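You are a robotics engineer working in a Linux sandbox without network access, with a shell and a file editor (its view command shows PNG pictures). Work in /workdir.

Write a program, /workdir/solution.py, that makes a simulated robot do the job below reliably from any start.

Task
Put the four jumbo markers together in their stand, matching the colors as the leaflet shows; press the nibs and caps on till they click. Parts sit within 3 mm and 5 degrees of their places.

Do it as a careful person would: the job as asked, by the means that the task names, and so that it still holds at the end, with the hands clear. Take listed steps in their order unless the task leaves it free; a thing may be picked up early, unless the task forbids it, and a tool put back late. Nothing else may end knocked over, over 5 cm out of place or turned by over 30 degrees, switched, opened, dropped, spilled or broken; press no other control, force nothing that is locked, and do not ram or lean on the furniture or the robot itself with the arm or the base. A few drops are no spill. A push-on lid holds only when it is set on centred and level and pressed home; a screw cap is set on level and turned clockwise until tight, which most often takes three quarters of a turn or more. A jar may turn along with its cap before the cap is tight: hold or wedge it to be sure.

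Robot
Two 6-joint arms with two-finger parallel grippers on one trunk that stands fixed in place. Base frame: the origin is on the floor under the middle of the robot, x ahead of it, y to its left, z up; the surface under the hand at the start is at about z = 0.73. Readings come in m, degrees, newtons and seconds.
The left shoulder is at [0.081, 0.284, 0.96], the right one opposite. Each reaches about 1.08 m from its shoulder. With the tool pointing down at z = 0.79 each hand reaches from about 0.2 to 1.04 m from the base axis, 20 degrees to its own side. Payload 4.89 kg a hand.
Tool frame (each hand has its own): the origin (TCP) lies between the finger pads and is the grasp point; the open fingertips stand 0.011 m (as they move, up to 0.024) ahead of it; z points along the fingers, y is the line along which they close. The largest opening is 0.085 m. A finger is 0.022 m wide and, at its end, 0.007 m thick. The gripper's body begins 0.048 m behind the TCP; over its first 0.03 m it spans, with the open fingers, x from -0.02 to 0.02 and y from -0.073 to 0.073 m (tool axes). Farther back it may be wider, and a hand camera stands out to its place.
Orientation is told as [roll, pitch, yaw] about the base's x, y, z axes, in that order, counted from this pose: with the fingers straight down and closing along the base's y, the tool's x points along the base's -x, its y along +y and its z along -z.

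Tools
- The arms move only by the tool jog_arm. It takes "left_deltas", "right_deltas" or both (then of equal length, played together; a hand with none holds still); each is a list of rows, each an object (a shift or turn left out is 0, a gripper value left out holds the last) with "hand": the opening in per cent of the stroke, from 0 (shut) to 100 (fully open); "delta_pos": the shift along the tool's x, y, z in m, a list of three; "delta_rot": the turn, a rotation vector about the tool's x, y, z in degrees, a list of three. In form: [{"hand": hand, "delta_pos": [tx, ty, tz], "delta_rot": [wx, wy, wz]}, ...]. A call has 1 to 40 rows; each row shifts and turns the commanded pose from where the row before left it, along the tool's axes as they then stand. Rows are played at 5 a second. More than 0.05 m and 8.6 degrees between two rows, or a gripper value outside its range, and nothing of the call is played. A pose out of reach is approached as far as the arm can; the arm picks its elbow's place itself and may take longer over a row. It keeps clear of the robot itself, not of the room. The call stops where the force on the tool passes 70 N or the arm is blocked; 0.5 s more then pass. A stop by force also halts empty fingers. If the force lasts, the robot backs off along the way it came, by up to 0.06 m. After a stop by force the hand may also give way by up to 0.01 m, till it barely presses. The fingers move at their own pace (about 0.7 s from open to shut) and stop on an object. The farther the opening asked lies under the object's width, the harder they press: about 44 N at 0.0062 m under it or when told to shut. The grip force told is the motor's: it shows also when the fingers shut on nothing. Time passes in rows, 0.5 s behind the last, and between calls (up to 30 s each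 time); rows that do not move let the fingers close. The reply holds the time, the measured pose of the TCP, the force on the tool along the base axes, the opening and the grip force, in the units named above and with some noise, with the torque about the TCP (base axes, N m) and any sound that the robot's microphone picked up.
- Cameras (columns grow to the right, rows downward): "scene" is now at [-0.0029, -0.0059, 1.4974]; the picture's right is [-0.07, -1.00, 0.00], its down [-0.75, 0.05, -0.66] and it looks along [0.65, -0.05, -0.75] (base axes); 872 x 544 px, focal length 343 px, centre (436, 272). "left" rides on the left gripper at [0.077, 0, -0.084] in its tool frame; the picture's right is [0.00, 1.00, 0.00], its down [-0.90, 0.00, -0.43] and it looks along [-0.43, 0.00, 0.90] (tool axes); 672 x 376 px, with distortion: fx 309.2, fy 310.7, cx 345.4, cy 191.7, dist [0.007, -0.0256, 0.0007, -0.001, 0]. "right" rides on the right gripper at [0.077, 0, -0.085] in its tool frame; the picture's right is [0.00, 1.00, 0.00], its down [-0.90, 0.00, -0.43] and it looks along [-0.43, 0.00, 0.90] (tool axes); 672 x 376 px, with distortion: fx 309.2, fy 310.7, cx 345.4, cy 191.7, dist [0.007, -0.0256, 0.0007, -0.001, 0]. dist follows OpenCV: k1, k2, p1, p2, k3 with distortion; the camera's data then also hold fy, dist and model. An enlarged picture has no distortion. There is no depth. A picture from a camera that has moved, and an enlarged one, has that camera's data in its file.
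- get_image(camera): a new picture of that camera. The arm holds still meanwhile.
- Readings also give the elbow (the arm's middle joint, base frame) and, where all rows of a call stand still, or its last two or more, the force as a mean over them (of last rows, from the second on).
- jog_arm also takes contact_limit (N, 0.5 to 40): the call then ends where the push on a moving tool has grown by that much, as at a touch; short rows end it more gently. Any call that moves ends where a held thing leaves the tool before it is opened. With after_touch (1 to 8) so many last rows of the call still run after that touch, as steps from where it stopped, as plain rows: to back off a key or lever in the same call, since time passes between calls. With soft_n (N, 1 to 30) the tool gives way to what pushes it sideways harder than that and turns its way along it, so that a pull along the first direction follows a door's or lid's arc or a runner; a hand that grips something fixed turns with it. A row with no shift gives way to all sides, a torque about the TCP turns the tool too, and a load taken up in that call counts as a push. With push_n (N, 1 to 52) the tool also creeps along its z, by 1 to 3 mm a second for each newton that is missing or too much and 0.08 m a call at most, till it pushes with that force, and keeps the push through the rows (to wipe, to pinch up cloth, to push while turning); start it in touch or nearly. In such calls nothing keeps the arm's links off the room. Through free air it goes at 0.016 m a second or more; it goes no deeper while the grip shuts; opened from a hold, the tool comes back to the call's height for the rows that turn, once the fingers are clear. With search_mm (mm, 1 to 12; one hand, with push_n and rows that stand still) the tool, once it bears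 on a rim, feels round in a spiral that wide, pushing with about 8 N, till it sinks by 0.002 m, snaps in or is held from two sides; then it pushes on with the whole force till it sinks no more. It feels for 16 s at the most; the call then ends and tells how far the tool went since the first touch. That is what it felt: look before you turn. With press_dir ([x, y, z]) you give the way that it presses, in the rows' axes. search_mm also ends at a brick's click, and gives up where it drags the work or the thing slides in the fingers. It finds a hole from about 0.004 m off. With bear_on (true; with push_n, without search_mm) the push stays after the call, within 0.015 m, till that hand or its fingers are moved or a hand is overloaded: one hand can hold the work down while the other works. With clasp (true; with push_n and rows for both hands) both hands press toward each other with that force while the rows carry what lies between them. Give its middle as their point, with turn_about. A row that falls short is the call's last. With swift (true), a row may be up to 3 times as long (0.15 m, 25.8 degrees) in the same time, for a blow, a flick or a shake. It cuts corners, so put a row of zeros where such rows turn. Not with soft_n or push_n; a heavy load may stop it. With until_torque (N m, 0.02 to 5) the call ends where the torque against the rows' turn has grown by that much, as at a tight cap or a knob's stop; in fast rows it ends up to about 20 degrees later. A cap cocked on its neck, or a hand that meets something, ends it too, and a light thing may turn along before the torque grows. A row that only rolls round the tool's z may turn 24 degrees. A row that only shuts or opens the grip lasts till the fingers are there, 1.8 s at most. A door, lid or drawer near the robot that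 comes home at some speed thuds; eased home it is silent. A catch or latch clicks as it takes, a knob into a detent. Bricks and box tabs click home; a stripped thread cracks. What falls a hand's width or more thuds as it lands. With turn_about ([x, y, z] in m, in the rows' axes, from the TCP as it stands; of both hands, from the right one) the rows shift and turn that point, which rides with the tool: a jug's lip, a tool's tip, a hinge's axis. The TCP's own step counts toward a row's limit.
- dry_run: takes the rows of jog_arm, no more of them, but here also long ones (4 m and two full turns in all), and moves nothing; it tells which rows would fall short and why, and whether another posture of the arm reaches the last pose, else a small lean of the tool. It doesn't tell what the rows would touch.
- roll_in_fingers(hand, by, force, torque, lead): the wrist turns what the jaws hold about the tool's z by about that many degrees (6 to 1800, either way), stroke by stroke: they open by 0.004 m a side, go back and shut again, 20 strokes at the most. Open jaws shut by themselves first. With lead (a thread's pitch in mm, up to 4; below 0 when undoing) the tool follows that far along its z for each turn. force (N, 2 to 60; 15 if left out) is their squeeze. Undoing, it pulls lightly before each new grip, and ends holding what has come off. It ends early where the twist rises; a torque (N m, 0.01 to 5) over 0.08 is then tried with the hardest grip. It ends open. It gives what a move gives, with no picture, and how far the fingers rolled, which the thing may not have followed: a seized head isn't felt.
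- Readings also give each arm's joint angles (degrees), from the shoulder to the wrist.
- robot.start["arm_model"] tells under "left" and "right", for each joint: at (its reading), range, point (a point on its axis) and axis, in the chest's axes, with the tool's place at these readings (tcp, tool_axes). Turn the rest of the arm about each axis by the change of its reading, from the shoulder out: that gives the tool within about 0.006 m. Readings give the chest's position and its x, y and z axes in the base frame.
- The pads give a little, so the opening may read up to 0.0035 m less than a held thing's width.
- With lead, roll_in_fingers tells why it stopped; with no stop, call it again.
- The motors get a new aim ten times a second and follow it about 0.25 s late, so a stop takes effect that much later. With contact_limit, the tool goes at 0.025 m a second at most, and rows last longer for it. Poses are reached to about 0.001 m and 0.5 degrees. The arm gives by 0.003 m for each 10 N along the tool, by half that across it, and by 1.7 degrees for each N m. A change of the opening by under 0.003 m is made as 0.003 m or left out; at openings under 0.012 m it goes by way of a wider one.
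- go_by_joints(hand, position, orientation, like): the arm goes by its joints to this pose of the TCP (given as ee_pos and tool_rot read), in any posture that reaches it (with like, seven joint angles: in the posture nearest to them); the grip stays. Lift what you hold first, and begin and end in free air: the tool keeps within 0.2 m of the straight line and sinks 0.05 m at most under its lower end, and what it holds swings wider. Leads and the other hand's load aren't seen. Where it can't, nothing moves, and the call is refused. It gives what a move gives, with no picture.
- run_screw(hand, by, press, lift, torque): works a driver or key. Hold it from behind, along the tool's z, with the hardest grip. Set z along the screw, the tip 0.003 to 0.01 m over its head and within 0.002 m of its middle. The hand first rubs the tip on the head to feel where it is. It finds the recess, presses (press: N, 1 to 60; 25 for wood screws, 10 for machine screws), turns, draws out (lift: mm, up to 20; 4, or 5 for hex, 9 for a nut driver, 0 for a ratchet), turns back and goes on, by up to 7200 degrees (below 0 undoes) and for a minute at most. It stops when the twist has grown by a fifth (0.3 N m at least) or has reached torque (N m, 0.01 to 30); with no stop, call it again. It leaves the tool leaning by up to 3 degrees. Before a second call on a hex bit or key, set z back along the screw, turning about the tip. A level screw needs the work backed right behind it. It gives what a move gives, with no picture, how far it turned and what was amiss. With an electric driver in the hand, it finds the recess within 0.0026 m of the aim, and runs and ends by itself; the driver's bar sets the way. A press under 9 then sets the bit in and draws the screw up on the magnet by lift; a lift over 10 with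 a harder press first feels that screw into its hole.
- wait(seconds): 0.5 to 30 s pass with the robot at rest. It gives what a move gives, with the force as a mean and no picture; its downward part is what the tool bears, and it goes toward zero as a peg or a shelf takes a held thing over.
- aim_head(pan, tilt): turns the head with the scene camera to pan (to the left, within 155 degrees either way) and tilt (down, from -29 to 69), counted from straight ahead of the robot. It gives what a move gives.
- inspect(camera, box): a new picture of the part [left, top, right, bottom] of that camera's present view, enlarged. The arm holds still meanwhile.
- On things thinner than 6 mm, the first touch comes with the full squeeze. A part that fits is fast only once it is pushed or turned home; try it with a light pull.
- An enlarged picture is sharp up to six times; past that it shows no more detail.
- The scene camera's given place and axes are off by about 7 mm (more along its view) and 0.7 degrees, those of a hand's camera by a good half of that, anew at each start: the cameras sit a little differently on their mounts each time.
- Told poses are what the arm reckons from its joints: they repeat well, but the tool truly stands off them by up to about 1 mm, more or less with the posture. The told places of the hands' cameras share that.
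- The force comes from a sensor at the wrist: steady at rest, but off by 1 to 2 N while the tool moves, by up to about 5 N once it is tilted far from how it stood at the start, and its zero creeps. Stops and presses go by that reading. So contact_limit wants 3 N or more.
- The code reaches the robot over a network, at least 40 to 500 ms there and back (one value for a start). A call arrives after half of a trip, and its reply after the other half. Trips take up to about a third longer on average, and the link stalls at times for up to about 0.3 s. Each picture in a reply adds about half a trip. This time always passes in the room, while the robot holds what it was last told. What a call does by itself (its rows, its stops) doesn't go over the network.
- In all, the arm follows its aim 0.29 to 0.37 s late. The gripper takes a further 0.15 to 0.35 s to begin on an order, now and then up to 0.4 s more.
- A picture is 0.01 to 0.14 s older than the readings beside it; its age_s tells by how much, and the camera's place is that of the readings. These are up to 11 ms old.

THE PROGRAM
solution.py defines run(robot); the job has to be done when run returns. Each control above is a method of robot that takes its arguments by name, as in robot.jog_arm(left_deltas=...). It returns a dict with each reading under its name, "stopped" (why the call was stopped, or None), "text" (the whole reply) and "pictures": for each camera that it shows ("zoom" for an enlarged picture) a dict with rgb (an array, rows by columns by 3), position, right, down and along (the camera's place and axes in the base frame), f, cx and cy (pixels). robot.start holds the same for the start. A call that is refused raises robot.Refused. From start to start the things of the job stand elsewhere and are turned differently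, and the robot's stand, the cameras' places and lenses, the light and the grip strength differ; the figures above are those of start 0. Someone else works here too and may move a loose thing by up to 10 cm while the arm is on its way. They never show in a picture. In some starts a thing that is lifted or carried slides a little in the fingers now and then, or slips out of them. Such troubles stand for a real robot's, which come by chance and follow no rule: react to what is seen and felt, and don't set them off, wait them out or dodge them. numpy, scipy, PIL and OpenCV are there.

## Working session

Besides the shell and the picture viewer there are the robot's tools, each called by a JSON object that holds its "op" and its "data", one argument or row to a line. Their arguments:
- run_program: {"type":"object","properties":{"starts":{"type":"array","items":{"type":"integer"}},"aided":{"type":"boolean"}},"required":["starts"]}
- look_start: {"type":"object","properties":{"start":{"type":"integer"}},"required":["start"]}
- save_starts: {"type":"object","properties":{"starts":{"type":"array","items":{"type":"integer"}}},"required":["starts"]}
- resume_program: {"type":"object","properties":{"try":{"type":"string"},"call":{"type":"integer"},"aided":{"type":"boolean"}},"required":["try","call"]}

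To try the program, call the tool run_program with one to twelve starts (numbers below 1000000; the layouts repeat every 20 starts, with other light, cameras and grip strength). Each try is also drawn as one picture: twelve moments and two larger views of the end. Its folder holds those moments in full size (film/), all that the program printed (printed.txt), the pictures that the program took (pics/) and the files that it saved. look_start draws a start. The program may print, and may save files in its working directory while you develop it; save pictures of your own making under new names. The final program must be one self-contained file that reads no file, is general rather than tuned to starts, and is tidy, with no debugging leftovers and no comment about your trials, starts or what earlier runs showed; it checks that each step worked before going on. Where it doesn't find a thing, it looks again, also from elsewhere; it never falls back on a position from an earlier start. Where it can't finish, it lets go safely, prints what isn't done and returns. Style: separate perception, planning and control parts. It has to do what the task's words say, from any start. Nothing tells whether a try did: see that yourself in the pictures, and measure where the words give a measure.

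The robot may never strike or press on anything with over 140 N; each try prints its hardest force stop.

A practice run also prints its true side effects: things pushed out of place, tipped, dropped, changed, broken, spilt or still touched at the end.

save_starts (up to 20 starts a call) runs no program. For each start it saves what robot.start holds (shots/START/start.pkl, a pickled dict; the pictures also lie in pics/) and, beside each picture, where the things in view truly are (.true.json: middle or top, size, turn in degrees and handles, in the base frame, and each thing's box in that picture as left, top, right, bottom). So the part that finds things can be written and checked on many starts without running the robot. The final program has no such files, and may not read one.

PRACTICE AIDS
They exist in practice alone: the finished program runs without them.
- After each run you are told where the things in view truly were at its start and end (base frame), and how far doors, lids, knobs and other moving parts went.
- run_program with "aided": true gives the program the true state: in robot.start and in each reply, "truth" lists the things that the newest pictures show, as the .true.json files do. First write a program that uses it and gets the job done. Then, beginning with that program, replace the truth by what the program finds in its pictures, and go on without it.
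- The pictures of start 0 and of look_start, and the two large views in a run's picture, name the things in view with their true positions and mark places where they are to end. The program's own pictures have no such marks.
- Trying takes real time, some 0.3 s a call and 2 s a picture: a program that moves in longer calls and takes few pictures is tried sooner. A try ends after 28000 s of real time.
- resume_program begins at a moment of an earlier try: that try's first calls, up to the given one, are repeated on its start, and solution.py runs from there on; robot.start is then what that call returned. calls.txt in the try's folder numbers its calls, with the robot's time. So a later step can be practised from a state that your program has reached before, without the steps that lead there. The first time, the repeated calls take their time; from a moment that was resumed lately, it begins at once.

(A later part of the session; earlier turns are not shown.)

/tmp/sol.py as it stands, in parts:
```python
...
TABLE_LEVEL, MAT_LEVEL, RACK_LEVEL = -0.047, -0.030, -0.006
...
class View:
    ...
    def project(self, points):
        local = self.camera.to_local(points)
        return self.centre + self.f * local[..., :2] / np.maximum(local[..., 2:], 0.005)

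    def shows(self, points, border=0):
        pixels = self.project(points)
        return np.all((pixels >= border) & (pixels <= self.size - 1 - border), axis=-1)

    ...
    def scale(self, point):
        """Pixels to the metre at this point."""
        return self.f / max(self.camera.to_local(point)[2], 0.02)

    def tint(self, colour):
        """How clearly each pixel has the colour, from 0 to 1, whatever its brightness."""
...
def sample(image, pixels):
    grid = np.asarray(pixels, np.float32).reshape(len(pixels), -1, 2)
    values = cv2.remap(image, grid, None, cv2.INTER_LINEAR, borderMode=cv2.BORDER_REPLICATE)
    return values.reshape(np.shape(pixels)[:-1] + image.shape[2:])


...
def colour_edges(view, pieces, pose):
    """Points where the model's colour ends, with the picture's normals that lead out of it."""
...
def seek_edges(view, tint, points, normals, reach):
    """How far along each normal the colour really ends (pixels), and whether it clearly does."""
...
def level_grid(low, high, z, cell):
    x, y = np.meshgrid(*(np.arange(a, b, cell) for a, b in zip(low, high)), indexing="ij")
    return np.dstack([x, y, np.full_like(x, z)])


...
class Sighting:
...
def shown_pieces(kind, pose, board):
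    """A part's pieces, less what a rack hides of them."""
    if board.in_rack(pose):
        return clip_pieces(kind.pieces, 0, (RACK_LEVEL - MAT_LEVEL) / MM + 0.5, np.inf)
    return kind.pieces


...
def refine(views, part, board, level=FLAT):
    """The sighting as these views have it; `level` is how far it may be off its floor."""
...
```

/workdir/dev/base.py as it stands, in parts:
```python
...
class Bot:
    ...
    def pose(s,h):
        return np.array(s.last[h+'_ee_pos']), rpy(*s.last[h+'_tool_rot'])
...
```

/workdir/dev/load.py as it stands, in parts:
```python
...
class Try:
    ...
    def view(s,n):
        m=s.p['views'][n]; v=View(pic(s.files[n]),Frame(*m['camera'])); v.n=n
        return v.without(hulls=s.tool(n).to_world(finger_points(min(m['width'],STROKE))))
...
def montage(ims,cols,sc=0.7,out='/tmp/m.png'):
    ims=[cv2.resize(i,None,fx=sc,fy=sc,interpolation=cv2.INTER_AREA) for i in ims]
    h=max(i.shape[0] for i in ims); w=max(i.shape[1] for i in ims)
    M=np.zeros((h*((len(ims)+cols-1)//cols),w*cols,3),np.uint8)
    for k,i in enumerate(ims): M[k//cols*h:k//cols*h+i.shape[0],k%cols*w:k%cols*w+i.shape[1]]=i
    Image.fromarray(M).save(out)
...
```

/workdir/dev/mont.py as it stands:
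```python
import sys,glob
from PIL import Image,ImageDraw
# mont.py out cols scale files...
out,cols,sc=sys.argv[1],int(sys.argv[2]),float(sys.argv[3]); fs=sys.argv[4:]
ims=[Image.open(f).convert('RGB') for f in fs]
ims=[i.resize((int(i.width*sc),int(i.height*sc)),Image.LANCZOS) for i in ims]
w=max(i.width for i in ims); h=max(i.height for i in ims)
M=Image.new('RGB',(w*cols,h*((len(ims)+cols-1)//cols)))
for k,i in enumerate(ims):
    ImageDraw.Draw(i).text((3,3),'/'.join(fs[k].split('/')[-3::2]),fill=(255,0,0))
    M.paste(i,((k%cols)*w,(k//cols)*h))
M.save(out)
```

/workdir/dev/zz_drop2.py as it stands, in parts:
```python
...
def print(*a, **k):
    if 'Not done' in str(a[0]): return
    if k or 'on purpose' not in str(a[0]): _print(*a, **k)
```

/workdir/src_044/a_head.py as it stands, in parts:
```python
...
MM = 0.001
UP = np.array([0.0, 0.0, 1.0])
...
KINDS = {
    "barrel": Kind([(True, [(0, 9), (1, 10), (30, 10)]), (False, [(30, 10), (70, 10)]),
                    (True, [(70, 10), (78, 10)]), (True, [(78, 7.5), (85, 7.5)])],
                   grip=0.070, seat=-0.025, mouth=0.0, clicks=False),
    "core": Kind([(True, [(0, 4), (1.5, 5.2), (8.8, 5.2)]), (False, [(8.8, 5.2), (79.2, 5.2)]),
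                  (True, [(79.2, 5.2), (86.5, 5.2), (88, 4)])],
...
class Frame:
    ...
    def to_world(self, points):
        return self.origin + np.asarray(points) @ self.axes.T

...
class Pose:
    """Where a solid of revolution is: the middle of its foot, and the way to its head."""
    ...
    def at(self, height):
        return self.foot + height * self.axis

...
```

```bash
cd /workdir; grep -n -A6 "== yellow barrel" runs/049_start448/log.txt | cut -c1-200 | head -70; python dev/mont.py /tmp/m.png 3 0.6 runs/049_start448/o_0021_seen.jpg runs/049_start448/o_0044_ready.jpg runs/049_start448/o_0081_ready.jpg runs/049_start448/o_0140_seen.jpg runs/049_start448/o_0144_ready.jpg runs/049_start448/o_0300_ready.jpg
```

```text
25: 113.0 #77   == yellow barrel 0
26- 117.4 #80    pick left w 20 play 14 h 70 yaw 0 tilt 0 roll 0.0
27- 117.4 #81    refine 81 [ 70.  160.8 -30.3] az -167 lean 0.2 moved [ 0.3 -0.6 -0.2] 0.40 
28- 117.4 #81   SETBACK it isn't where it was seen before
29- 120.6 #82   == green barrel 0
30- 122.9 #84    pick left w 20 play 14 h 70 yaw 0 tilt 0 roll 0.0
31- 122.9 #85    refine 85 [ 70.7 329.3 -30.4] az -39 lean 0.2 moved [ 1.   0.5 -0.3] 0.62 
--
51: 194.3 #130  == yellow barrel 1
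52- 201.2 #137   seating 134 [-0.  27.9  0.2] lean [0.2 0. ] proud None true None
53- 204.5 #140   seen 140 pni 0.81; yba 0.72; gni 0.82; bba 0.87; bni 0.76
54- 210.9 #143   pick left w 20 play 14 h 70 yaw 0 tilt 0 roll 0.0
55- 210.9 #144   refine 144 [ 70.2 160.4 -30.4] az -139 lean 0.2 moved [ 0.9 -0.6 -0.3] 0.34 
56- 210.9 #144  SETBACK it isn't where it was seen before
57- 214.1 #145  == blue barrel 1
--
77: 299.3 #189  == yellow barrel 2
78- 304.1 #195   seating 192 [ 0.2 27.6  0. ] lean [ 0.3 -0.4] proud None true None
79- 307.3 #198   seen 198 pni 0.82; yba 0.85; gni 0.80; bba 0.84; bni 0.84
80- 313.8 #201   pick left w 20 play 14 h 70 yaw 0 tilt 0 roll 0.0
81- 313.8 #202   refine 202 [ 70.1 160.8 -30.4] az -114 lean 0.5 moved [ 0.8 -0.6 -0.3] 0.38 
82- 313.8 #202  SETBACK it isn't where it was seen before
83- 317.0 #203  == blue barrel 2
--
116: 443.0 #282  == yellow barrel 3
117- 447.9 #288   seating 285 [-0.1 27.9 -0.1] lean [-0.3  0.2] proud None true None
118- 451.8 #291   seen 291 pca 0.96; pco 0.90; yca 1.00; yco 0.97; gca 0.92; gco 0.97; bca 1.00; bco 0.97
119- 456.9 #294   seen 294 pca 1.00; yca 1.00; yba 0.84; yni 0.98; yco 1.00; gca 1.00; gni 0.93; bca 1.00; bco 0.96
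120- 468.8 #299   pick left w 20 play 14 h 70 yaw 0 tilt 0 roll 0.0
121- 468.8 #300   refine 300 [ 70.2 160.6 -30.5] az -113 lean 0.5 moved [-0.8  0.1 -0.3] 0.42 
122- 468.8 #300  SETBACK it isn't where it was seen before
123: 472.0 #301  == yellow barrel 4
124- 479.1 #308   seating 305 [-0.1 27.7  0. ] lean [ 0.1 -0.3] proud None true None
125- 482.5 #311   seen 311 pni 0.82; yba 0.71; gni 0.80; bni 0.84
126- 488.7 #314   pick left w 20 play 14 h 70 yaw 0 tilt 0 roll 0.0
127- 488.7 #315   refine 315 [ 70.  160.6 -30.4] az -115 lean 0.4 moved [ 0.1 -0.5 -0.2] 0.43 
128- 488.7 #315  SETBACK it isn't where it was seen before
129: 491.9 #316  == yellow barrel 5
130- 498.9 #323   seating 320 [ 0.1 27.8  0. ] lean [0.2 0. ] proud None true None
131- 502.0 #326   seen 326 pni 0.79; yba 0.83; gni 0.83; bni 0.81
132- 508.8 #329   pick left w 20 play 14 h 70 yaw 0 tilt 0 roll 0.0
133- 508.8 #330   refine 330 [ 69.9 160.9 -30.5] az -110 lean 0.5 moved [ 0.1 -0.  -0.4] 0.42 
134- 508.8 #330  SETBACK it isn't where it was seen before
135: 512.0 #331  == yellow barrel 6
136- 519.1 #338   seating 335 [-0.1 27.8  0.3] lean [ 0.3 -0.3] proud None true None
137- 522.2 #341   seen 341 pni 0.80; yba 0.78; gni 0.86; bni 0.87
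138- 528.2 #344   pick left w 20 play 14 h 70 yaw 0 tilt 0 roll 0.0
139- 528.2 #345   refine 345 [ 70.  160.3 -30.4] az -114 lean 0.2 moved [ 0.5 -0.4 -0.3] 0.39 
140- 528.2 #345  SETBACK it isn't where it was seen before
141: 531.4 #346  == yellow barrel 7
142- 538.5 #353   seating 350 [ 0.1 27.6  0.1] lean [ 0.2 -0.2] proud None true None
143- 541.8 #356   seen 356 pni 0.80; yba 0.74; gni 0.79; bni 0.82
144- 547.7 #359   pick left w 20 play 14 h 70 yaw 0 tilt 0 roll 0.0
145- 547.7 #360   refine 360 [ 70.1 160.5 -30.5] az -102 lean 0.4 moved [ 0.9 -0.7 -0.4] 0.41 
146- 547.7 #360  SETBACK it isn't where it was seen before
147- 550.9 #361  == pink core 0
```

View /tmp/m.png

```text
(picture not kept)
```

```bash
cd /workdir; cat src/b_see.py
```

```text
# ======================================================================================
# Perception
# ======================================================================================

PLAIN, COLOURED, PALE = 0, 1, 2
CIRCLE = np.array([(np.cos(a), np.sin(a), 0) for a in np.linspace(0, 2 * np.pi, 36, endpoint=False)])


def camera_frame(picture):
    u, _, vt = np.linalg.svd(np.column_stack([picture[k] for k in ("right", "down", "along")]))
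    return Frame(np.array(picture["position"], float), u @ vt)


class View:
    """An undistorted picture, the frame of its camera, and a mask of the pixels to leave aside."""

    def __init__(self, picture, camera):
        self.rgb = cv2.GaussianBlur(picture["rgb"].astype(np.float32), (0, 0), 0.8)
        self.camera = camera
        self.hidden = np.zeros(self.rgb.shape[:2], bool)
        self.f = picture["f"]
        self.centre = np.array([picture["cx"], picture["cy"]]) - 0.5
        self.size = np.array(self.rgb.shape[1::-1])
        self.tints = {}

    def without(self, solids=(), hulls=()):
        """This view with more left aside: solids as (pieces, pose), and the hulls of sets of points."""
        mask = np.zeros(self.hidden.shape, np.uint8)
        for pieces, pose in solids:
            for _, pixels, _ in silhouettes(self, pieces, pose):
                paint(mask, pixels, 1)
        for points in hulls:
            paint(mask, cv2.convexHull(self.project(points).astype(np.float32))[:, 0], 1)
        view = copy.copy(self)
        view.hidden = self.hidden | (cv2.dilate(mask, np.ones((7, 7))) > 0)
        return view

    def project(self, points):
        local = self.camera.to_local(points)
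        return self.centre + self.f * local[..., :2] / np.maximum(local[..., 2:], 0.005)

    def shows(self, points, border=0):
        pixels = self.project(points)
        return np.all((pixels >= border) & (pixels <= self.size - 1 - border), axis=-1)

    def on_level(self, pixels, z):
        """Where the rays through these pixels meet the level z."""
        flat = (np.asarray(pixels, float) - self.centre) / self.f
        rays = np.concatenate([flat, np.ones_like(flat[..., :1])], axis=-1) @ self.camera.axes.T
        return self.camera.origin + rays * (z - self.camera.origin[2]) / np.minimum(rays[..., 2:], -0.01)

    def scale(self, point):
        """Pixels to the metre at this point."""
        return self.f / max(self.camera.to_local(point)[2], 0.02)

    def tint(self, colour):
        """How clearly each pixel has the colour, from 0 to 1, whatever its brightness."""
        if colour not in self.tints:
            r, g, b = cv2.split(self.rgb)
            lead = {"pink": np.minimum(r - g, r + b - 2 * g), "yellow": g - b - np.abs(r - g),
                    "green": g - np.maximum(r, b), "blue": b - np.maximum(r, g)}[colour]
            self.tints[colour] = np.clip((lead / (self.rgb.max(axis=2) + 10) - 0.1) / 0.35, 0, 1)
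        return self.tints[colour]

    def darkness(self):
        return np.clip((45 - self.rgb.max(axis=2)) / 25, 0, 1)


def sample(image, pixels):
    grid = np.asarray(pixels, np.float32).reshape(len(pixels), -1, 2)
    values = cv2.remap(image, grid, None, cv2.INTER_LINEAR, borderMode=cv2.BORDER_REPLICATE)
    return values.reshape(np.shape(pixels)[:-1] + image.shape[2:])


def silhouettes(view, pieces, pose):
    """Each piece's outline as (is coloured, pixels, points), the farthest piece first."""
    axes, eye = basis(pose.axis), (view.camera.origin - pose.foot) @ pose.axis / MM
    outlines = []
    for coloured, circles in sorted(pieces, key=lambda p: -max(p[1][0][0] - eye, eye - p[1][-1][0])):
        points = pose.foot + np.concatenate([CIRCLE * r + UP * h for h, r in circles]) * MM @ axes.T
        pixels = view.project(points)
        hull = cv2.convexHull(pixels.astype(np.float32), returnPoints=False)[:, 0]
        outlines.append((coloured, pixels[hull], points[hull]))
    return outlines


def paint(canvas, pixels, value):
    cv2.fillConvexPoly(canvas, np.round(np.clip(pixels, -5000, 5000) * 16).astype(np.int32), value, shift=4)


def colour_edges(view, pieces, pose):
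    """Points where the model's colour ends, with the picture's normals that lead out of it."""
    labels = np.zeros(view.rgb.shape[:2], np.uint8)
    spacing = max(2.0, 0.8 * MM * view.scale(pose.foot))
    points, normals = [], []
    for coloured, pixels, corners in silhouettes(view, pieces, pose):
        paint(labels, pixels, COLOURED if coloured else PLAIN)
        sides = np.roll(pixels, -1, axis=0) - pixels
        run = np.concatenate([[0], np.cumsum(np.linalg.norm(sides, axis=1) + 1e-9)])
        place = np.interp(np.arange(0, run[-1], max(spacing, run[-1] / 400)), run, np.arange(len(run)))
        side, share = place.astype(int), (place % 1)[:, None]
        points.append(corners[side] * (1 - share) + np.roll(corners, -1, axis=0)[side] * share)
        normals.append(unit(sides[side][:, ::-1] * (1, -1) + 1e-12))
    points, normals = np.concatenate(points), np.concatenate(normals)
    shown = view.shows(points, border=4)
    points, normals = points[shown], normals[shown]
    pixels = view.project(points)
    inner, outer = (labels[tuple(np.round(pixels + k * normals).astype(int).T[::-1])] for k in (-1.8, 1.8))
    edge = (inner != outer) & ~view.hidden[tuple(np.round(pixels).astype(int).T[::-1])]
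    return points[edge], (normals * np.where(inner == COLOURED, 1, -1)[:, None])[edge]


def seek_edges(view, tint, points, normals, reach):
    """How far along each normal the colour really ends (pixels), and whether it clearly does."""
    scale = view.scale(points.mean(axis=0))
    width, span = int(np.clip(0.8 * MM * scale, 2, 5)), int(max(3, reach * scale))
    steps = np.arange(-span - width, span + width + 1)
    pixels = view.project(points)
    line = sample(tint, pixels[:, None] + steps[:, None] * normals[:, None])
    kernel = np.concatenate([np.ones(width), [0], -np.ones(width)]) / width
    drop = ndimage.correlate1d(line, kernel, axis=1)[:, width:-width]
    steps = steps[width:-width]
    best = np.argmax(drop * (1 - 0.4 * (steps / span) ** 2), axis=1)
    fine = steps[best][:, None] + np.arange(-2.5, 2.6, 0.5)
    colours = sample(view.rgb, pixels[:, None] + fine[..., None] * normals[:, None])
    change = np.square(np.diff(colours, axis=1)).sum(axis=2) ** 2 + 1e-6
    offsets = ((fine[:, 1:] - 0.25) * change).sum(axis=1) / change.sum(axis=1)
    return offsets, drop[np.arange(len(best)), best] > 0.2


@dataclass
class Prior:
    """What is known of a pose beforehand: the spread of a point on its axis, and of its lean."""
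    pose: Pose
    spread: tuple  # mm, along the three axes
    lean: tuple  # degrees, toward the three axes
    height: float = 0.0
    axes: np.ndarray = None

    def equations(self, pose):
        """Weighted rows and misfits for a step (shift in mm, turn about the prior's point in degrees)."""
        axes = np.eye(3) if self.axes is None else self.axes
        rows = np.zeros((6, 6))
        rows[:3, :3] = axes.T
        rows[3:, 3:] = np.cross(pose.axis, axes.T)
        misfit = np.concatenate([(self.pose.at(self.height) - pose.at(self.height)) @ axes / MM,
                                 np.degrees((self.pose.axis - pose.axis) @ axes)])
        weights = 1 / np.array(self.spread + self.lean, float)
        return rows * weights[:, None], misfit * weights


def fit(views, colour, pieces, prior, reach=4 * MM, shaded=False):
    """Fit a model to the edges of its colour; gives the pose and the share of edges confirmed."""
    pose, share = prior.pose, 0.0
    tints = [np.maximum(v.tint(colour), v.darkness()) if shaded else v.tint(colour) for v in views]
    for span in np.repeat(np.geomspace(reach, 0.8 * MM, 4), 2):
        pivot = pose.at(prior.height)
        rows, misfits, slack, expected = [], [], [], 0
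        for view, tint in zip(views, tints):
            points, normals = colour_edges(view, pieces, pose)
            expected += len(points)
            if len(points) < 6:
                continue
            offsets, clear = seek_edges(view, tint, points, normals, span)
            local = view.camera.to_local(points)
            slope = np.column_stack([normals, -(normals * local[:, :2]).sum(axis=1) / local[:, 2]])
            slope = slope @ view.camera.axes.T
            pixel = local[:, 2] / view.f / MM
            swing = np.radians(np.cross((points - pivot) / MM, slope))
            rows.append(np.column_stack([slope, swing, pixel])[clear])
            misfits.append((offsets * pixel)[clear])
            slack.append(np.maximum(0.5, 1.2 * pixel)[clear])
        if sum(map(len, rows)) < 6:
            return pose, 0.0
        rows, misfits, slack = np.concatenate(rows), np.concatenate(misfits), np.concatenate(slack)
        step = robust_step(rows, misfits, np.maximum(slack, span / MM / 3) / 2, *prior.equations(pose))
        axis = Rotation.from_rotvec(step[3:6], degrees=True).apply(pose.axis)
        pose = Pose(pivot + step[:3] * MM - prior.height * axis, axis)
        share = np.sum(np.abs(misfits - rows @ step) < slack) / expected
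    return pose, share


def robust_step(rows, misfits, spread, prior_rows, prior_misfits):
    """Least squares that ignores strays; the last unknown is a blur that widens every outline."""
    known = np.zeros((7, 7))
    known[:6, :6] = prior_rows.T @ prior_rows + 1e-3 * np.eye(6)
    known[6, 6] = 1 / 0.3 ** 2
    pull = np.append(prior_rows.T @ prior_misfits, 0)
    step = np.zeros(7)
    for _ in range(4):
        weights = min(1, 30 / len(rows)) / (spread ** 2 + (misfits - rows @ step) ** 2)
        step = np.linalg.solve(known + rows.T * weights @ rows, pull + rows.T * weights @ misfits)
    return step


def level_grid(low, high, z, cell):
    x, y = np.meshgrid(*(np.arange(a, b, cell) for a, b in zip(low, high)), indexing="ij")
    return np.dstack([x, y, np.full_like(x, z)])


def find_rings(view, z, around=(0.6, 0.0), reach=0.5):
    """Rows of four patches that may be the stand's rings, as their middles by colour; the likeliest first."""
    cell = 2 * MM
    grid = level_grid(np.subtract(around, reach), np.add(around, reach), z, cell)
    radius = np.hypot(*np.mgrid[-13:14, -13:14]) * cell
    ring = (radius > HOLE_RADIUS + MM) & (radius < RING_RADIUS - MM)
    halo = (radius > RING_RADIUS + 2 * MM) & (radius < RING_RADIUS + 7 * MM)
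    kernel = (ring / ring.sum() - halo / halo.sum()).astype(np.float32)
    pixels, shown, peaks = view.project(grid), view.shows(grid), []
    for colour in COLOURS:
        score = cv2.filter2D(sample(view.tint(colour), pixels) * shown, -1, kernel)
        tops = (score == cv2.dilate(score, np.ones((11, 11)))) & (score > 0.1)
        peaks.append(sorted(zip(score[tops], grid[tops]), key=lambda peak: -peak[0])[:6])
    for four in sorted(itertools.product(*peaks), key=lambda four: -sum(score for score, _ in four)):
        rings = dict(zip(COLOURS, (point for _, point in four)))
        stand, slots = stand_from_rings(rings)
        if all(np.linalg.norm(stand.to_world([0, slots[c], 0]) - rings[c]) < 6 * MM for c in COLOURS):
            yield rings


def stand_from_rings(rings):
    """The stand's frame (y along the row, to the left) and each colour's place along it."""
    order = sorted(COLOURS, key=lambda colour: rings[colour][1])
    stand = Frame(np.mean(list(rings.values()), axis=0), turn("z", azimuth(rings[order[3]] - rings[order[0]]) - 90))
    return stand, {colour: (k - 1.5) * PITCH for k, colour in enumerate(order)}


def ring_outlines(view, stand):
    """The pixels on the outer edge of each ring in this view, by colour."""
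    outlines = {}
    for colour, middle in next(find_rings(view, stand.origin[2], stand.origin[:2], 0.16), {}).items():
        pose, share = fit([view], colour, RING, Prior(Pose(middle, UP), (5, 5, 10), (1, 1, 1)))
        if share > 0.6:
            points, normals = colour_edges(view, RING, pose)
            offsets, clear = seek_edges(view, view.tint(colour), points, normals, MM)
            outlines[colour] = (view.project(points) + offsets[:, None] * normals)[clear]
    return outlines


def calibrate(sightings, mount, stand, slots):
    """A hand camera's mount and the stand's frame, from (tool, view, ring outlines) on several sides."""
    def unpack(x):
        error = Frame(x[:3] * MM, Rotation.from_rotvec(x[3:6], degrees=True).as_matrix())
        return mount.then(error), Frame(stand.origin + x[6:9] * MM, turn("z", x[9]) @ stand.axes)

    def misfits(x):
        camera, guess = unpack(x)
        parts = [x[:3] / 3, x[3:6] / 0.4]
        for tool, view, outlines in sightings:
            view.camera = tool.then(camera)
            for colour, pixels in outlines.items():
                middle = guess.to_world([0, slots[colour], RING_HEIGHT])
                spokes = view.on_level(pixels, middle[2]) - middle
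                parts.append((np.linalg.norm(spokes, axis=1) - RING_RADIUS) / MM - x[10])
        return np.concatenate(parts)

    rough = least_squares(misfits, np.zeros(11))
    result = least_squares(misfits, rough.x, loss="soft_l1", f_scale=0.4)
    return *unpack(result.x), np.median(np.abs(result.fun)) * MM
```

```bash
cd /workdir; cat > dev/t40.py <<'E'
from load import *
T=Try('/workdir/runs/049_start448'); b=T.board
ims=[]
for n,c,y in ((81,'yellow',.161),(85,'green',.329),(44,'pink',.273)):
    v=T.view(n); pose=Pose(b.frame.to_world([.070,y,-.030]),UP)
    p=refine([v],Sighting('barrel',c,pose,0),b); print(n,p.share)
    pieces=shown_pieces(KINDS['barrel'],p.pose,b)
    pts,nr=colour_edges(v,pieces,p.pose); off,clear=seek_edges(v,v.tint(c),pts,nr,0.8*MM)
    im=np.clip(v.rgb,0,255).astype(np.uint8).copy(); t=np.dstack([v.tint(c)*255]*3).astype(np.uint8)
    for u,o,cl in zip(v.project(pts),off,clear):
        col=(0,255,0) if cl and abs(o)/v.scale(p.pose.at(.08))<0.5*MM else (255,128,0) if cl else (255,0,0)
        for i in (im,t): cv2.circle(i,tuple(np.round(u*16).astype(int)),16,col,-1,cv2.LINE_AA,4)
    ims+=[im[40:340,220:460],t[40:340,220:460]]
    for xy in ((336,210),(300,260),(336,112),(250,120),(250,230),(336,160)): print(xy,v.rgb[xy[1],xy[0]],v.tint(c)[xy[1],xy[0]])
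montage(ims,4,1.3)
E
python dev/t40.py; sed -n 1,140p src/a_head.py
```

```text
81 0.42790697674418604
(336, 210) [119.6  81.6   4.6] 0.5725875
(300, 260) [131.4  90.3  12.4] 0.459096
(336, 112) [153.1 106.2  31.1] 0.2066417
(250, 120) [158.  118.1  77. ] 0.0
(250, 230) [103.9  93.9  83.8] 0.0
(336, 160) [154.3 131.2 113.5] 0.0
85 0.6197183098591549
(336, 210) [19.4 54.5 19.2] 1.0
(300, 260) [43.4 73.2 35.1] 0.7370629
(336, 112) [46.2 62.8 25. ] 0.36502343
(250, 120) [104.8  76.8  46.3] 0.0
(250, 230) [92.  82.4 72.8] 0.0
(336, 160) [143.9 120.8  99.8] 0.0
44 0.9348837209302325
(336, 210) [72.8 15.6 27.1] 1.0
(300, 260) [110.7  37.7  50.9] 1.0
(336, 112) [103.3  37.4  43.6] 1.0
(250, 120) [91.6 65.9 40.5] 0.0
(250, 230) [63.4 55.7 47.3] 0.0
(336, 160) [121.1 102.8  86.7] 0.0
"""Put four jumbo markers together in their stand: barrels, ink cores, nibs, caps.

The file has five parts: the kit's dimensions, perception, planning, control and the job.
Lengths are in metres and angles in degrees, in the robot's base frame unless said otherwise.
"""
import collections
import contextlib
import copy
import itertools
import re
from dataclasses import dataclass, replace

import cv2
import numpy as np
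from scipy import ndimage
from scipy.optimize import least_squares
from scipy.spatial.transform import Rotation

# ======================================================================================
# The kit, and a little geometry
# ======================================================================================

MM = 0.001
UP = np.array([0.0, 0.0, 1.0])
HANDS = {"left": 1, "right": -1}
COLOURS = ("pink", "yellow", "green", "blue")
STEPS = ("barrel", "core", "nib", "cap")  # the leaflet's order


@dataclass
class Kind:
    """A kind of part: a solid of revolution, and how it goes into its marker."""
    pieces: list  # convex pieces from foot to head: (is coloured, [(height, radius), ...] in mm)
    grip: float  # height over the foot at which it is held
    seat: float  # height of its foot over the stand's top when it is in place
    mouth: float  # the same, when it rests on the rim that it has to pass
    clicks: bool
    release: float = 0.0  # how far short of its seat the fingers have to let go of it

    @property
    def length(self):
        return self.pieces[-1][1][-1][0] * MM

    @property
    def racked(self):
        return not self.clicks

    @property
    def radius(self):
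        return max(r for _, circles in self.pieces for _, r in circles) * MM

    @property
    def widest(self):
        """The heights between which it has its full radius."""
        heights = [h * MM for _, circles in self.pieces for h, r in circles if r * MM == self.radius]
        return heights[0], heights[-1]


KINDS = {
    "barrel": Kind([(True, [(0, 9), (1, 10), (30, 10)]), (False, [(30, 10), (70, 10)]),
                    (True, [(70, 10), (78, 10)]), (True, [(78, 7.5), (85, 7.5)])],
                   grip=0.070, seat=-0.025, mouth=0.0, clicks=False),
    "core": Kind([(True, [(0, 4), (1.5, 5.2), (8.8, 5.2)]), (False, [(8.8, 5.2), (79.2, 5.2)]),
                  (True, [(79.2, 5.2), (86.5, 5.2), (88, 4)])],
                 grip=0.080, seat=-0.017, mouth=0.060, clicks=False, release=0.009),
    "nib": Kind([(True, [(0, 10), (24, 10)]), (False, [(24, 7.5), (30, 7.5), (40, 3.6)]),
                 (True, [(40, 2.6), (44, 2.6), (48, 1)])],
                grip=0.012, seat=0.053, mouth=0.060, clicks=True),
    "cap": Kind([(True, [(0, 10), (32, 10), (34, 8.5)])],
                grip=0.018, seat=0.077, mouth=0.083, clicks=True),
}
NECK, NECK_RADIUS = (0.024, 0.030), 0.0075  # the nib's white neck above its sleeve
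RING_RADIUS, RING_HEIGHT, HOLE_RADIUS, PITCH = 0.018, 0.0006, 0.0105, 0.056
RING = [(True, [(RING_HEIGHT / MM, RING_RADIUS / MM)])]

# The board that carries the stand, measured from the middle of the stand's top.
TABLE_LEVEL, MAT_LEVEL, RACK_LEVEL = -0.047, -0.030, -0.006
TABLE = (-2.0, 2.0, -2.0, 2.0, TABLE_LEVEL)  # x from, x to, y from, y to, top
MAT = (-0.185, 0.135, -0.370, 0.370, MAT_LEVEL)
STAND = (-0.026, 0.026, -0.112, 0.112, 0.0)
STOPS = [(-0.033, 0.033, 0.096, 0.120, MAT_LEVEL + 0.011), (-0.033, 0.033, -0.120, -0.096, MAT_LEVEL + 0.011)]
RACKS = [(0.052, 0.088, 0.140, 0.350, RACK_LEVEL), (0.052, 0.088, -0.350, -0.140, RACK_LEVEL)]
ROW = [side * (0.161 + k * PITCH) for side in (1, -1) for k in range(4)]
RACK_X, PEG_X, PEG_RADIUS, PEG_HEIGHT = 0.070, -0.060, 0.007, 0.005
LEAFLET_WIDTH, LEAFLET_LEAN = 0.42, 30  # the leaflet is a tent card behind the board
TABLE_HINT = 0.73  # about where the table is, until the hands' cameras have measured it


def unit(v):
    return v / np.linalg.norm(v, axis=-1, keepdims=True)


def turn(axis, degrees):
    return Rotation.from_euler(axis, degrees, degrees=True).as_matrix()


def heading(degrees):
    return turn("z", degrees)[:, 0]


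def sight_line(towards, elevation):
    return heading(towards) * np.cos(np.radians(elevation)) + UP * np.sin(np.radians(elevation))


def azimuth(v):
    return np.degrees(np.arctan2(v[1], v[0]))


def wrap(degrees):
    return (degrees + 180.0) % 360.0 - 180.0


def angle_between(a, b):
    return np.degrees(np.arccos(np.clip(unit(a) @ unit(b), -1, 1)))


def basis(axis):
    """Columns x, y, z with z along the axis and y level."""
    side = np.cross(UP, axis)
    y = unit(side) if np.linalg.norm(side) > 1e-3 else unit(np.cross(axis, [1.0, 0, 0]))
    return np.column_stack([np.cross(y, axis), y, axis])


@dataclass
class Frame:
    """An origin and three axes (the columns of a matrix)."""
    origin: np.ndarray
    axes: np.ndarray

    def to_world(self, points):
        return self.origin + np.asarray(points) @ self.axes.T

    def to_local(self, points):
        return (np.asarray(points) - self.origin) @ self.axes

    def shifted(self, shift):
        return Frame(self.origin + shift, self.axes)

    def then(self, other):
        return Frame(self.to_world(other.origin), self.axes @ other.axes)
```

View /tmp/m.png

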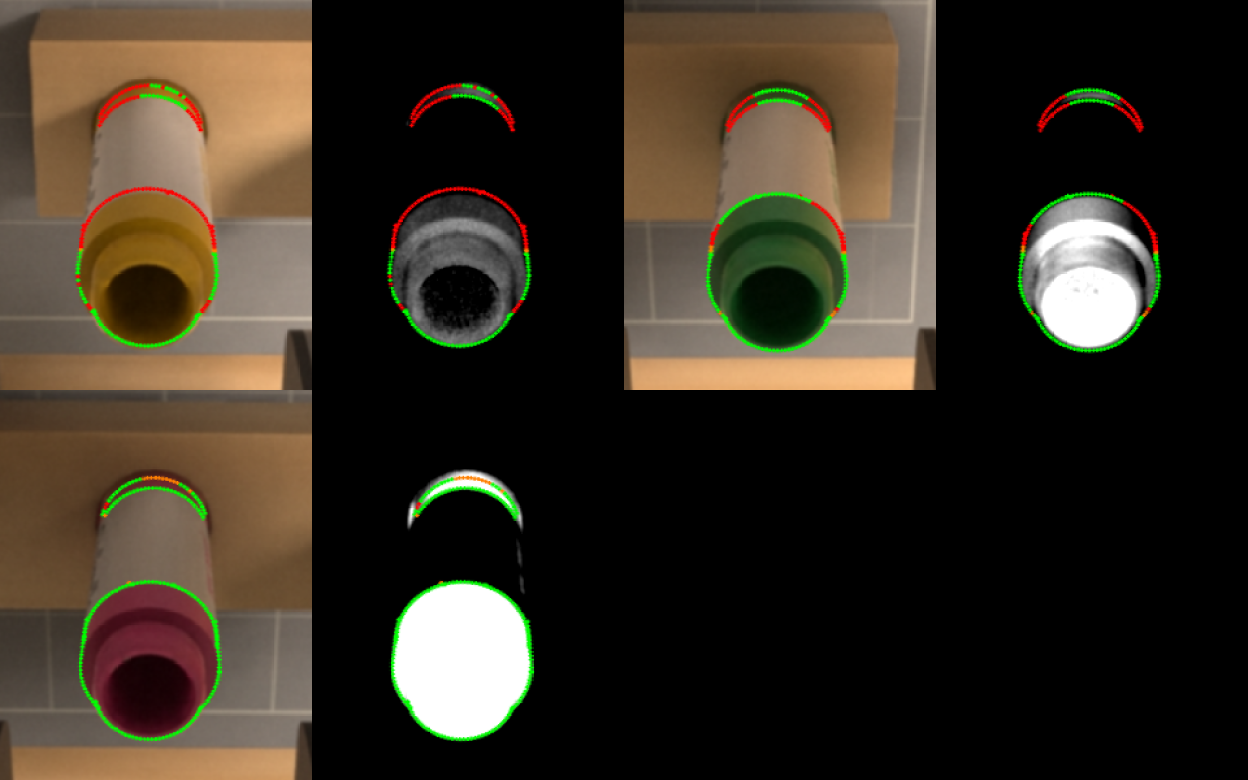

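```bash
cd /workdir; cat > dev/t41.py <<'E'
from load import *
import os
for d in sorted(glob.glob('/workdir/runs/04[4-9]_*')):
    if not os.path.exists(d+'/dbg.pkl'): continue
    try: T=Try(d)
    except Exception as e: print(d,e); continue
    b=T.board; out={}
    ns=sorted(T.p['views'])
    for n in ns[:12]+ns[12::14]:
        v=T.view(n); g=b.frame.to_world(level_grid((-.17,-.35),(.12,.35),MAT_LEVEL,.005).reshape(-1,3))
        g=g[v.shows(g,3)]
        if len(g)<50: continue
        c=sample(v.rgb,v.project(g))+1; m=np.median(np.log(c/c[:,1:2]),axis=0)
        out.setdefault(T.p['views'][n]['hand'],[]).append((m[0],m[2],np.median(c[:,1])))
    print(d[-12:],*[f"{h[0]} r/g {np.median(np.array(o)[:,0]):+.3f}±{np.std(np.array(o)[:,0]):.3f} b/g {np.median(np.array(o)[:,1]):+.3f}±{np.std(np.array(o)[:,1]):.3f} lum {np.min(np.array(o)[:,2]):.0f}-{np.max(np.array(o)[:,2]):.0f} |" for h,o in out.items()])
E
python dev/t41.py; ls shots | wc -l; ls shots | head -50 | tr '\n' ' '
```

```text
044_start403 l r/g +0.014±0.050 b/g -0.058±0.089 lum 103-150 | r r/g -0.060±0.008 b/g -0.001±0.010 lum 103-122 |
044_start412 l r/g -0.129±0.043 b/g +0.053±0.093 lum 110-166 | r r/g -0.116±0.006 b/g +0.048±0.010 lum 90-113 |
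045_start421 l r/g -0.096±0.034 b/g +0.011±0.033 lum 90-170 | r r/g -0.082±0.058 b/g +0.015±0.093 lum 96-129 |
045_start423 l r/g -0.081±0.031 b/g +0.009±0.036 lum 103-158 | r r/g -0.118±0.053 b/g +0.037±0.086 lum 95-129 |
045_start424 l r/g -0.269±0.036 b/g +0.085±0.048 lum 97-171 | r r/g -0.038±0.054 b/g -0.019±0.086 lum 110-162 |
045_start427 l r/g -0.082±0.027 b/g +0.020±0.022 lum 102-152 | r r/g -0.049±0.055 b/g +0.038±0.088 lum 139-165 |
045_start430 l r/g -0.120±0.030 b/g +0.049±0.029 lum 97-179 | r r/g -0.073±0.061 b/g +0.039±0.093 lum 113-156 |
045_start431 l r/g -0.042±0.054 b/g -0.079±0.074 lum 95-155 | r r/g -0.072±0.058 b/g -0.027±0.095 lum 96-130 |
045_start432 l r/g -0.094±0.028 b/g +0.042±0.029 lum 94-180 | r r/g -0.107±0.052 b/g +0.035±0.113 lum 97-144 |
045_start439 l r/g -0.078±0.036 b/g +0.002±0.029 lum 93-169 | r r/g -0.088±0.027 b/g +0.016±0.073 lum 92-121 |
048_start332 l r/g -0.062±0.021 b/g +0.010±0.023 lum 101-181 | r r/g -0.063±0.043 b/g +0.002±0.072 lum 92-153 |
048_start432 l r/g -0.098±0.037 b/g +0.048±0.070 lum 95-172 | r r/g -0.108±0.043 b/g +0.036±0.071 lum 97-135 |
049_start440 l r/g -0.081±0.040 b/g +0.017±0.061 lum 103-155 | r r/g -0.080±0.021 b/g +0.022±0.025 lum 114-170 |
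049_start443 l r/g -0.053±0.034 b/g +0.012±0.036 lum 106-183 | r r/g -0.066±0.061 b/g +0.018±0.088 lum 100-131 |
049_start448 l r/g +0.113±0.034 b/g -0.135±0.032 lum 74-145 | r r/g -0.082±0.014 b/g +0.015±0.014 lum 91-152 |
049_start449 l r/g -0.099±0.046 b/g +0.020±0.049 lum 84-153 | r r/g -0.101±0.058 b/g +0.056±0.085 lum 114-149 |
049_start452 l r/g -0.005±0.043 b/g -0.039±0.075 lum 99-169 | r r/g -0.077±0.050 b/g +0.034±0.084 lum 102-139 |
40
0 1 10 11 12 13 14 15 16 17 18 19 2 3 300 301 302 303 304 305 306 307 308 309 310 311 312 313 314 315 316 317 318 319 4 5 6 7 8 9 
```

```bash
cd /workdir; cat runs/049_start449/printed.txt | uniq -c; grep -n -A12 "== pink nib [01]" runs/049_start449/log.txt | cut -c1-200 | head -50; head -12 runs/049_start449/log.txt | cut -c1-200
```

```text
      1 pink nib: it isn't where it was seen before
      7 pink nib: it is nowhere to be seen
      1 Not done: pink nib, pink cap.
126: 542.3 #315  == pink nib 0
127- 557.3 #323   seen 320 pni 0.70
128- 557.3 #323   seen 323 
129- 557.3 #323   orient pink nib [ 99.4 477.3 -36.4] az -162 lean 90.2 0.66  
130- 557.3 #323  noway
131- 557.3 #323  noway
132- 557.3 #323  noway
133- 557.3 #323  noway
134- 557.3 #323  noway
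135- 557.3 #323  noway
136- 557.3 #323  noway
137- 557.3 #323  noway
138- 557.3 #323  noway
--
209: 812.9 #462  == pink nib 1
210- 821.4 #468   seating 465 [-0.4 83.4 -0. ] lean [ 0.3 -0.3] proud None true None
211- 825.4 #471   seen 471 
212- 829.0 #474   seen 474 
213- 836.4 #479   seen 479 pca 0.96; yca 1.00; gca 1.00; bca 0.94
214- 840.2 #482   seen 482 pca 0.84; yca 1.00; gca 1.00
215- 848.5 #487   seen 487 
216- 852.3 #490   seen 490 
217- 857.0 #493   seen 493 pca 0.96
218- 861.5 #496   seen 496 
219- 869.9 #501   seen 501 pca 0.95; yca 1.00; gca 0.98; bca 0.98
220- 873.9 #504   seen 504 yca 1.00; gca 1.00
221- 878.6 #507   seen 507 pca 1.00; gca 0.98; bca 0.94
   5.8 #4    board [621. -58. 777.] 0.6820603931726481
  23.6 #15   noway
  28.4 #18   cal [4, 4, 4, 4] [ 85.7  -4.6 -88. ] [614.4 -44.8 776.8] res 0.08
  32.7 #21    seen 21 pba 0.88; pni 0.88; yba 0.87; yni 1.00; gba 0.86; gni 0.90; bba 0.90; bni 0.98
  58.0 #35   cal [4, 4, 4, 4] [ 77.    1.9 -77.3] [614.6 -44.5 776. ] res 0.07
  62.4 #38    seen 38 pca 0.86; pco 0.93; yca 1.00; yni 0.85; yco 0.96; gca 1.00; gco 1.00; bca 0.94; bco 0.97
  62.4 #38   leaflet [ 192.3 -171.7  205.1  248.7]
  62.4 #38   == pink barrel 0
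  74.8 #43    pick left w 20 play 14 h 70 yaw 0 tilt 0 roll 0.0
  74.8 #44    refine 44 [ 70.3 272.7 -30.3] az -44 lean 0.4 moved [ 0.3 -0.7 -0.2] 0.95 
  88.0 #50    picked w 20.0 g 47
  92.2 #53    held 53 foot change [0.6 0.  1.1] axis [-0.7 -0.1 -0. ] 0.93 
```

```bash
cd /workdir; sed -n 126,209p runs/049_start449/log.txt | grep -v noway | cut -c1-200; sed -n 126,209p runs/049_start449/log.txt | grep -c noway; cd runs/049_start449; python ../../dev/mont.py /tmp/m.png 3 0.6 o_0021_seen.jpg o_0320_orient.jpg o_0323_orient.jpg $(ls o_03[3-4]*_{ready,orient}.jpg 2>/dev/null | head -4) o_0471_seen.jpg o_0487_seen.jpg o_0490_seen.jpg o_0496_seen.jpg
```

```text
 542.3 #315  == pink nib 0
 557.3 #323   seen 320 pni 0.70
 557.3 #323   seen 323 
 557.3 #323   orient pink nib [ 99.4 477.3 -36.4] az -162 lean 90.2 0.66  
 567.5 #326   pick left w 20 play 14 h 12 yaw 180 tilt 0 roll 0
 567.5 #327   refine 327 [ 96.6 473.4 -36.4] az -163 lean 90.0 moved [-2.9 -3.5  0. ] 0.24 
 567.5 #327  SETBACK it isn't where it was seen before
 571.1 #328  == yellow nib 0
 587.0 #335   seen 332 yni 0.71
 587.0 #335   seen 335 
 587.0 #335   orient yellow nib [-46.2  35.1 -20. ] az -122 lean 90.1 0.95  
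 596.8 #338   pick left w 20 play 6 h 12 yaw -6 tilt -55 roll 0.0
 596.8 #339   refine 339 [-45.9  34.9 -19.7] az -123 lean 89.9 moved [ 0.2 -0.1  0.3] 0.96 
 609.4 #345   picked w 19.6 g 47
 616.5 #348   held 348 foot change [ 0.5 -0.   1.8] axis [-2.6  0.2 -0.1] 0.85 
 619.2 #350   target 350 [-0.7 27.2 60.1] change [-0.4 -0.5  0. ] lean [-0.4 -0.1] 0.91
 625.7 #354    feed 0.0188 8 [1.  0.4 0.9]
 629.1 #355      l [-15.7  27.2  80.1] [-0.1 32.2  0.2] F [0.3 0.1 1.1] w 19.6 ['contac']  []
 629.1 #355    feed 0.0041 27 [1.  0.4 0.9]
 630.9 #356      l [-15.8  26.8  78.9] [-0.1 32.5  0.1] F [1.3 0.3 2.3] w 19.6 ['contac'] stopped in row 4 (left hand): touch by as much []
 632.5 #357      l [-15.7  26.7  78.4] [-0.  32.8  0.1] F [1.5 0.  6.5] w 19.6 []  []
 634.2 #358      l [-15.3  26.5  78.2] [ 0.  33.1  0. ] F [ 0.9  0.5 10.4] w 19.6 []  []
 635.8 #359      l [-14.9  26.8  78. ] [ 0.1 33.3 -0.1] F [ 0.5 -0.2 13.9] w 19.6 []  []
 637.4 #360      l [-15.2  26.4  77. ] [ 0.  33.6  0.1] F [ 1.4  1.8 16.1] w 19.6 []  ['heard: snap']
 637.4 #360    ease [1.  0.4 0.9]
 639.0 #361      l [-15.3  26.9  77.2] [ 0.1 33.4 -0.2] F [ 1.9 -0.1 10.3] w 19.6 []  []
 640.6 #362      l [-15.7  26.7  77.4] [ 0. 33.  0.] F [ 3.2 -0.4  3. ] w 19.6 []  []
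 653.6 #371   seating 368 [-0.3 27.5 -0.1] lean [-0.4 -0.4] proud 0.35 true None
 653.6 #371  == green nib 0
 663.1 #377   seen 374 gni 0.69
 663.1 #377   seen 377 gni 0.94
 663.1 #377   orient green nib [-36.1 271.2 -20. ] az 50 lean 90.0 0.97  
 670.8 #380   pick left w 20 play 9 h 12 yaw 6 tilt -55 roll 0.0
 670.8 #381   refine 381 [-35.7 270.9 -20. ] az 49 lean 89.6 moved [ 0.4 -0.3  0. ] 0.92 
 683.9 #387   picked w 19.6 g 47
 689.5 #390   held 390 foot change [ 0.3 -0.1 -0.2] axis [-2.6 -0.1 -0. ] 0.87 
 692.0 #392   target 392 [ -1.1 -29.2  60.4] change [-0.7 -0.4  0.4] lean [-0.1 -0.3] 0.94
 701.7 #398    feed 0.0184 8 [ 0.6 -0.   0.4]
 705.1 #399      l [-15.3 -29.6  81.6] [-0.1 31.3 -0. ] F [0.4 0.  0.7] w 19.6 ['contac']  []
 705.1 #399    feed 0.0035 27 [ 0.6 -0.   0.4]
 706.9 #400      l [-14.9 -29.7  81.1] [-0.1 31.6 -0.1] F [ 0.7 -0.2  2.1] w 19.6 ['contac'] stopped in row 4 (left hand): touch by as much []
 708.5 #401      l [-14.5 -29.7  80.6] [ 0.  31.9 -0.2] F [0.9 0.2 5.6] w 19.6 []  []
 710.1 #402      l [-15.  -29.9  80.3] [ 0.  32.2 -0.2] F [ 1.1  1.  10. ] w 19.6 []  []
 711.8 #403      l [-14.4 -29.6  80. ] [ 0.1 32.4 -0.3] F [ 1.1  0.7 13.7] w 19.6 []  []
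 713.4 #404      l [-14.6 -30.3  79.8] [ 0.1 32.5 -0.3] F [ 1.1  1.  17.3] w 19.6 []  []
 715.0 #405      l [-14.8 -30.3  79.6] [ 0.2 32.7 -0.5] F [ 0.8  0.9 20.7] w 19.6 []  []
 716.7 #406      l [-14.3 -29.2  78.6] [ 0.2 33.  -0.3] F [ 0.6  2.2 24.4] w 19.6 []  ['heard: snap']
 716.7 #406    ease [ 0.6 -0.   0.4]
 718.3 #407      l [-14.1 -29.   78.8] [ 0.2 32.8 -0.4] F [ 1.9  0.9 17. ] w 19.6 []  []
 719.9 #408      l [-14.  -29.2  79. ] [ 0.1 32.5 -0.2] F [ 2.8  0.6 10.3] w 19.6 []  []
 721.6 #409      l [-14.1 -29.   79.3] [ 0.  32.2 -0.2] F [2.7 0.2 4.4] w 19.6 []  []
 723.2 #410      l [-14.4 -29.   79.4] [ 0.  32.1 -0.2] F [2.8 0.  3.3] w 19.6 []  []
 724.9 #411      l [-14.3 -29.   79.5] [-0.1 31.9 -0.1] F [ 2.3 -0.2  1. ] w 19.6 []  []
 737.9 #420   seating 417 [ -0.5 -28.5  -0.2] lean [-0.2 -0.4] proud 0.51 true None
 737.9 #420  == blue nib 0
 749.3 #426   seen 423 bni 0.98
 749.3 #426   seen 426 bni 1.00
 749.3 #426   orient blue nib [  3.5 261.2 -20.2] az -98 lean 89.9 0.98  
 756.5 #429   pick left w 20 play 14 h 12 yaw 0 tilt -45 roll 0.0
 756.5 #430   refine 430 [  3.5 261.4 -20.1] az -99 lean 89.9 moved [-0.   0.3  0.1] 1.00 
 769.4 #436   picked w 19.6 g 47
 775.9 #439   held 439 foot change [-0.2 -0.1 -0.3] axis [-0.3  0.1 -0. ] 0.98 
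 778.3 #441   target 441 [ -0.6 -84.1  59.6] change [ 0.6 -0.5 -0.3] lean [-0.8 -0.7] 0.94
 786.5 #446    feed 0.0188 8 [0.8 0.2 0.8]
 789.9 #447      l [-16.9 -84.2  77.4] [-0.3 44.9  0.4] F [0.7 0.3 0.4] w 19.6 ['contac']  []
 791.6 #448      l [-16.9 -84.3  76.2] [-0.2 45.1  0.3] F [0.7 0.2 3.6] w 19.6 []  []
 791.6 #448    feed 0.0033 27 [0.8 0.2 0.8]
 793.2 #449      l [-17.  -83.8  75.6] [-0.1 45.3  0.2] F [0.9 0.2 7.6] w 19.6 []  []
 794.8 #450      l [-16.9 -84.3  75.5] [ 0.  45.5  0.1] F [ 0.7  0.1 11. ] w 19.6 []  []
 796.4 #451      l [-17.5 -84.9  74.7] [-0.1 45.5  0.2] F [-0.1  0.9 13. ] w 19.6 []  ['heard: snap']
 796.4 #451    ease [0.8 0.2 0.8]
 798.1 #452      l [-17.4 -84.5  74.8] [-0.1 45.4  0.1] F [0.4 0.1 8.1] w 19.6 []  []
 799.7 #453      l [-17.2 -84.6  75. ] [-0.2 45.1  0.3] F [ 1.  -0.4  3. ] w 19.6 []  []
 812.9 #462   seating 459 [ -0.5 -84.4  -0.3] lean [0.2 0.3] proud 0.65 true None
 812.9 #462  == pink nib 1
9
```

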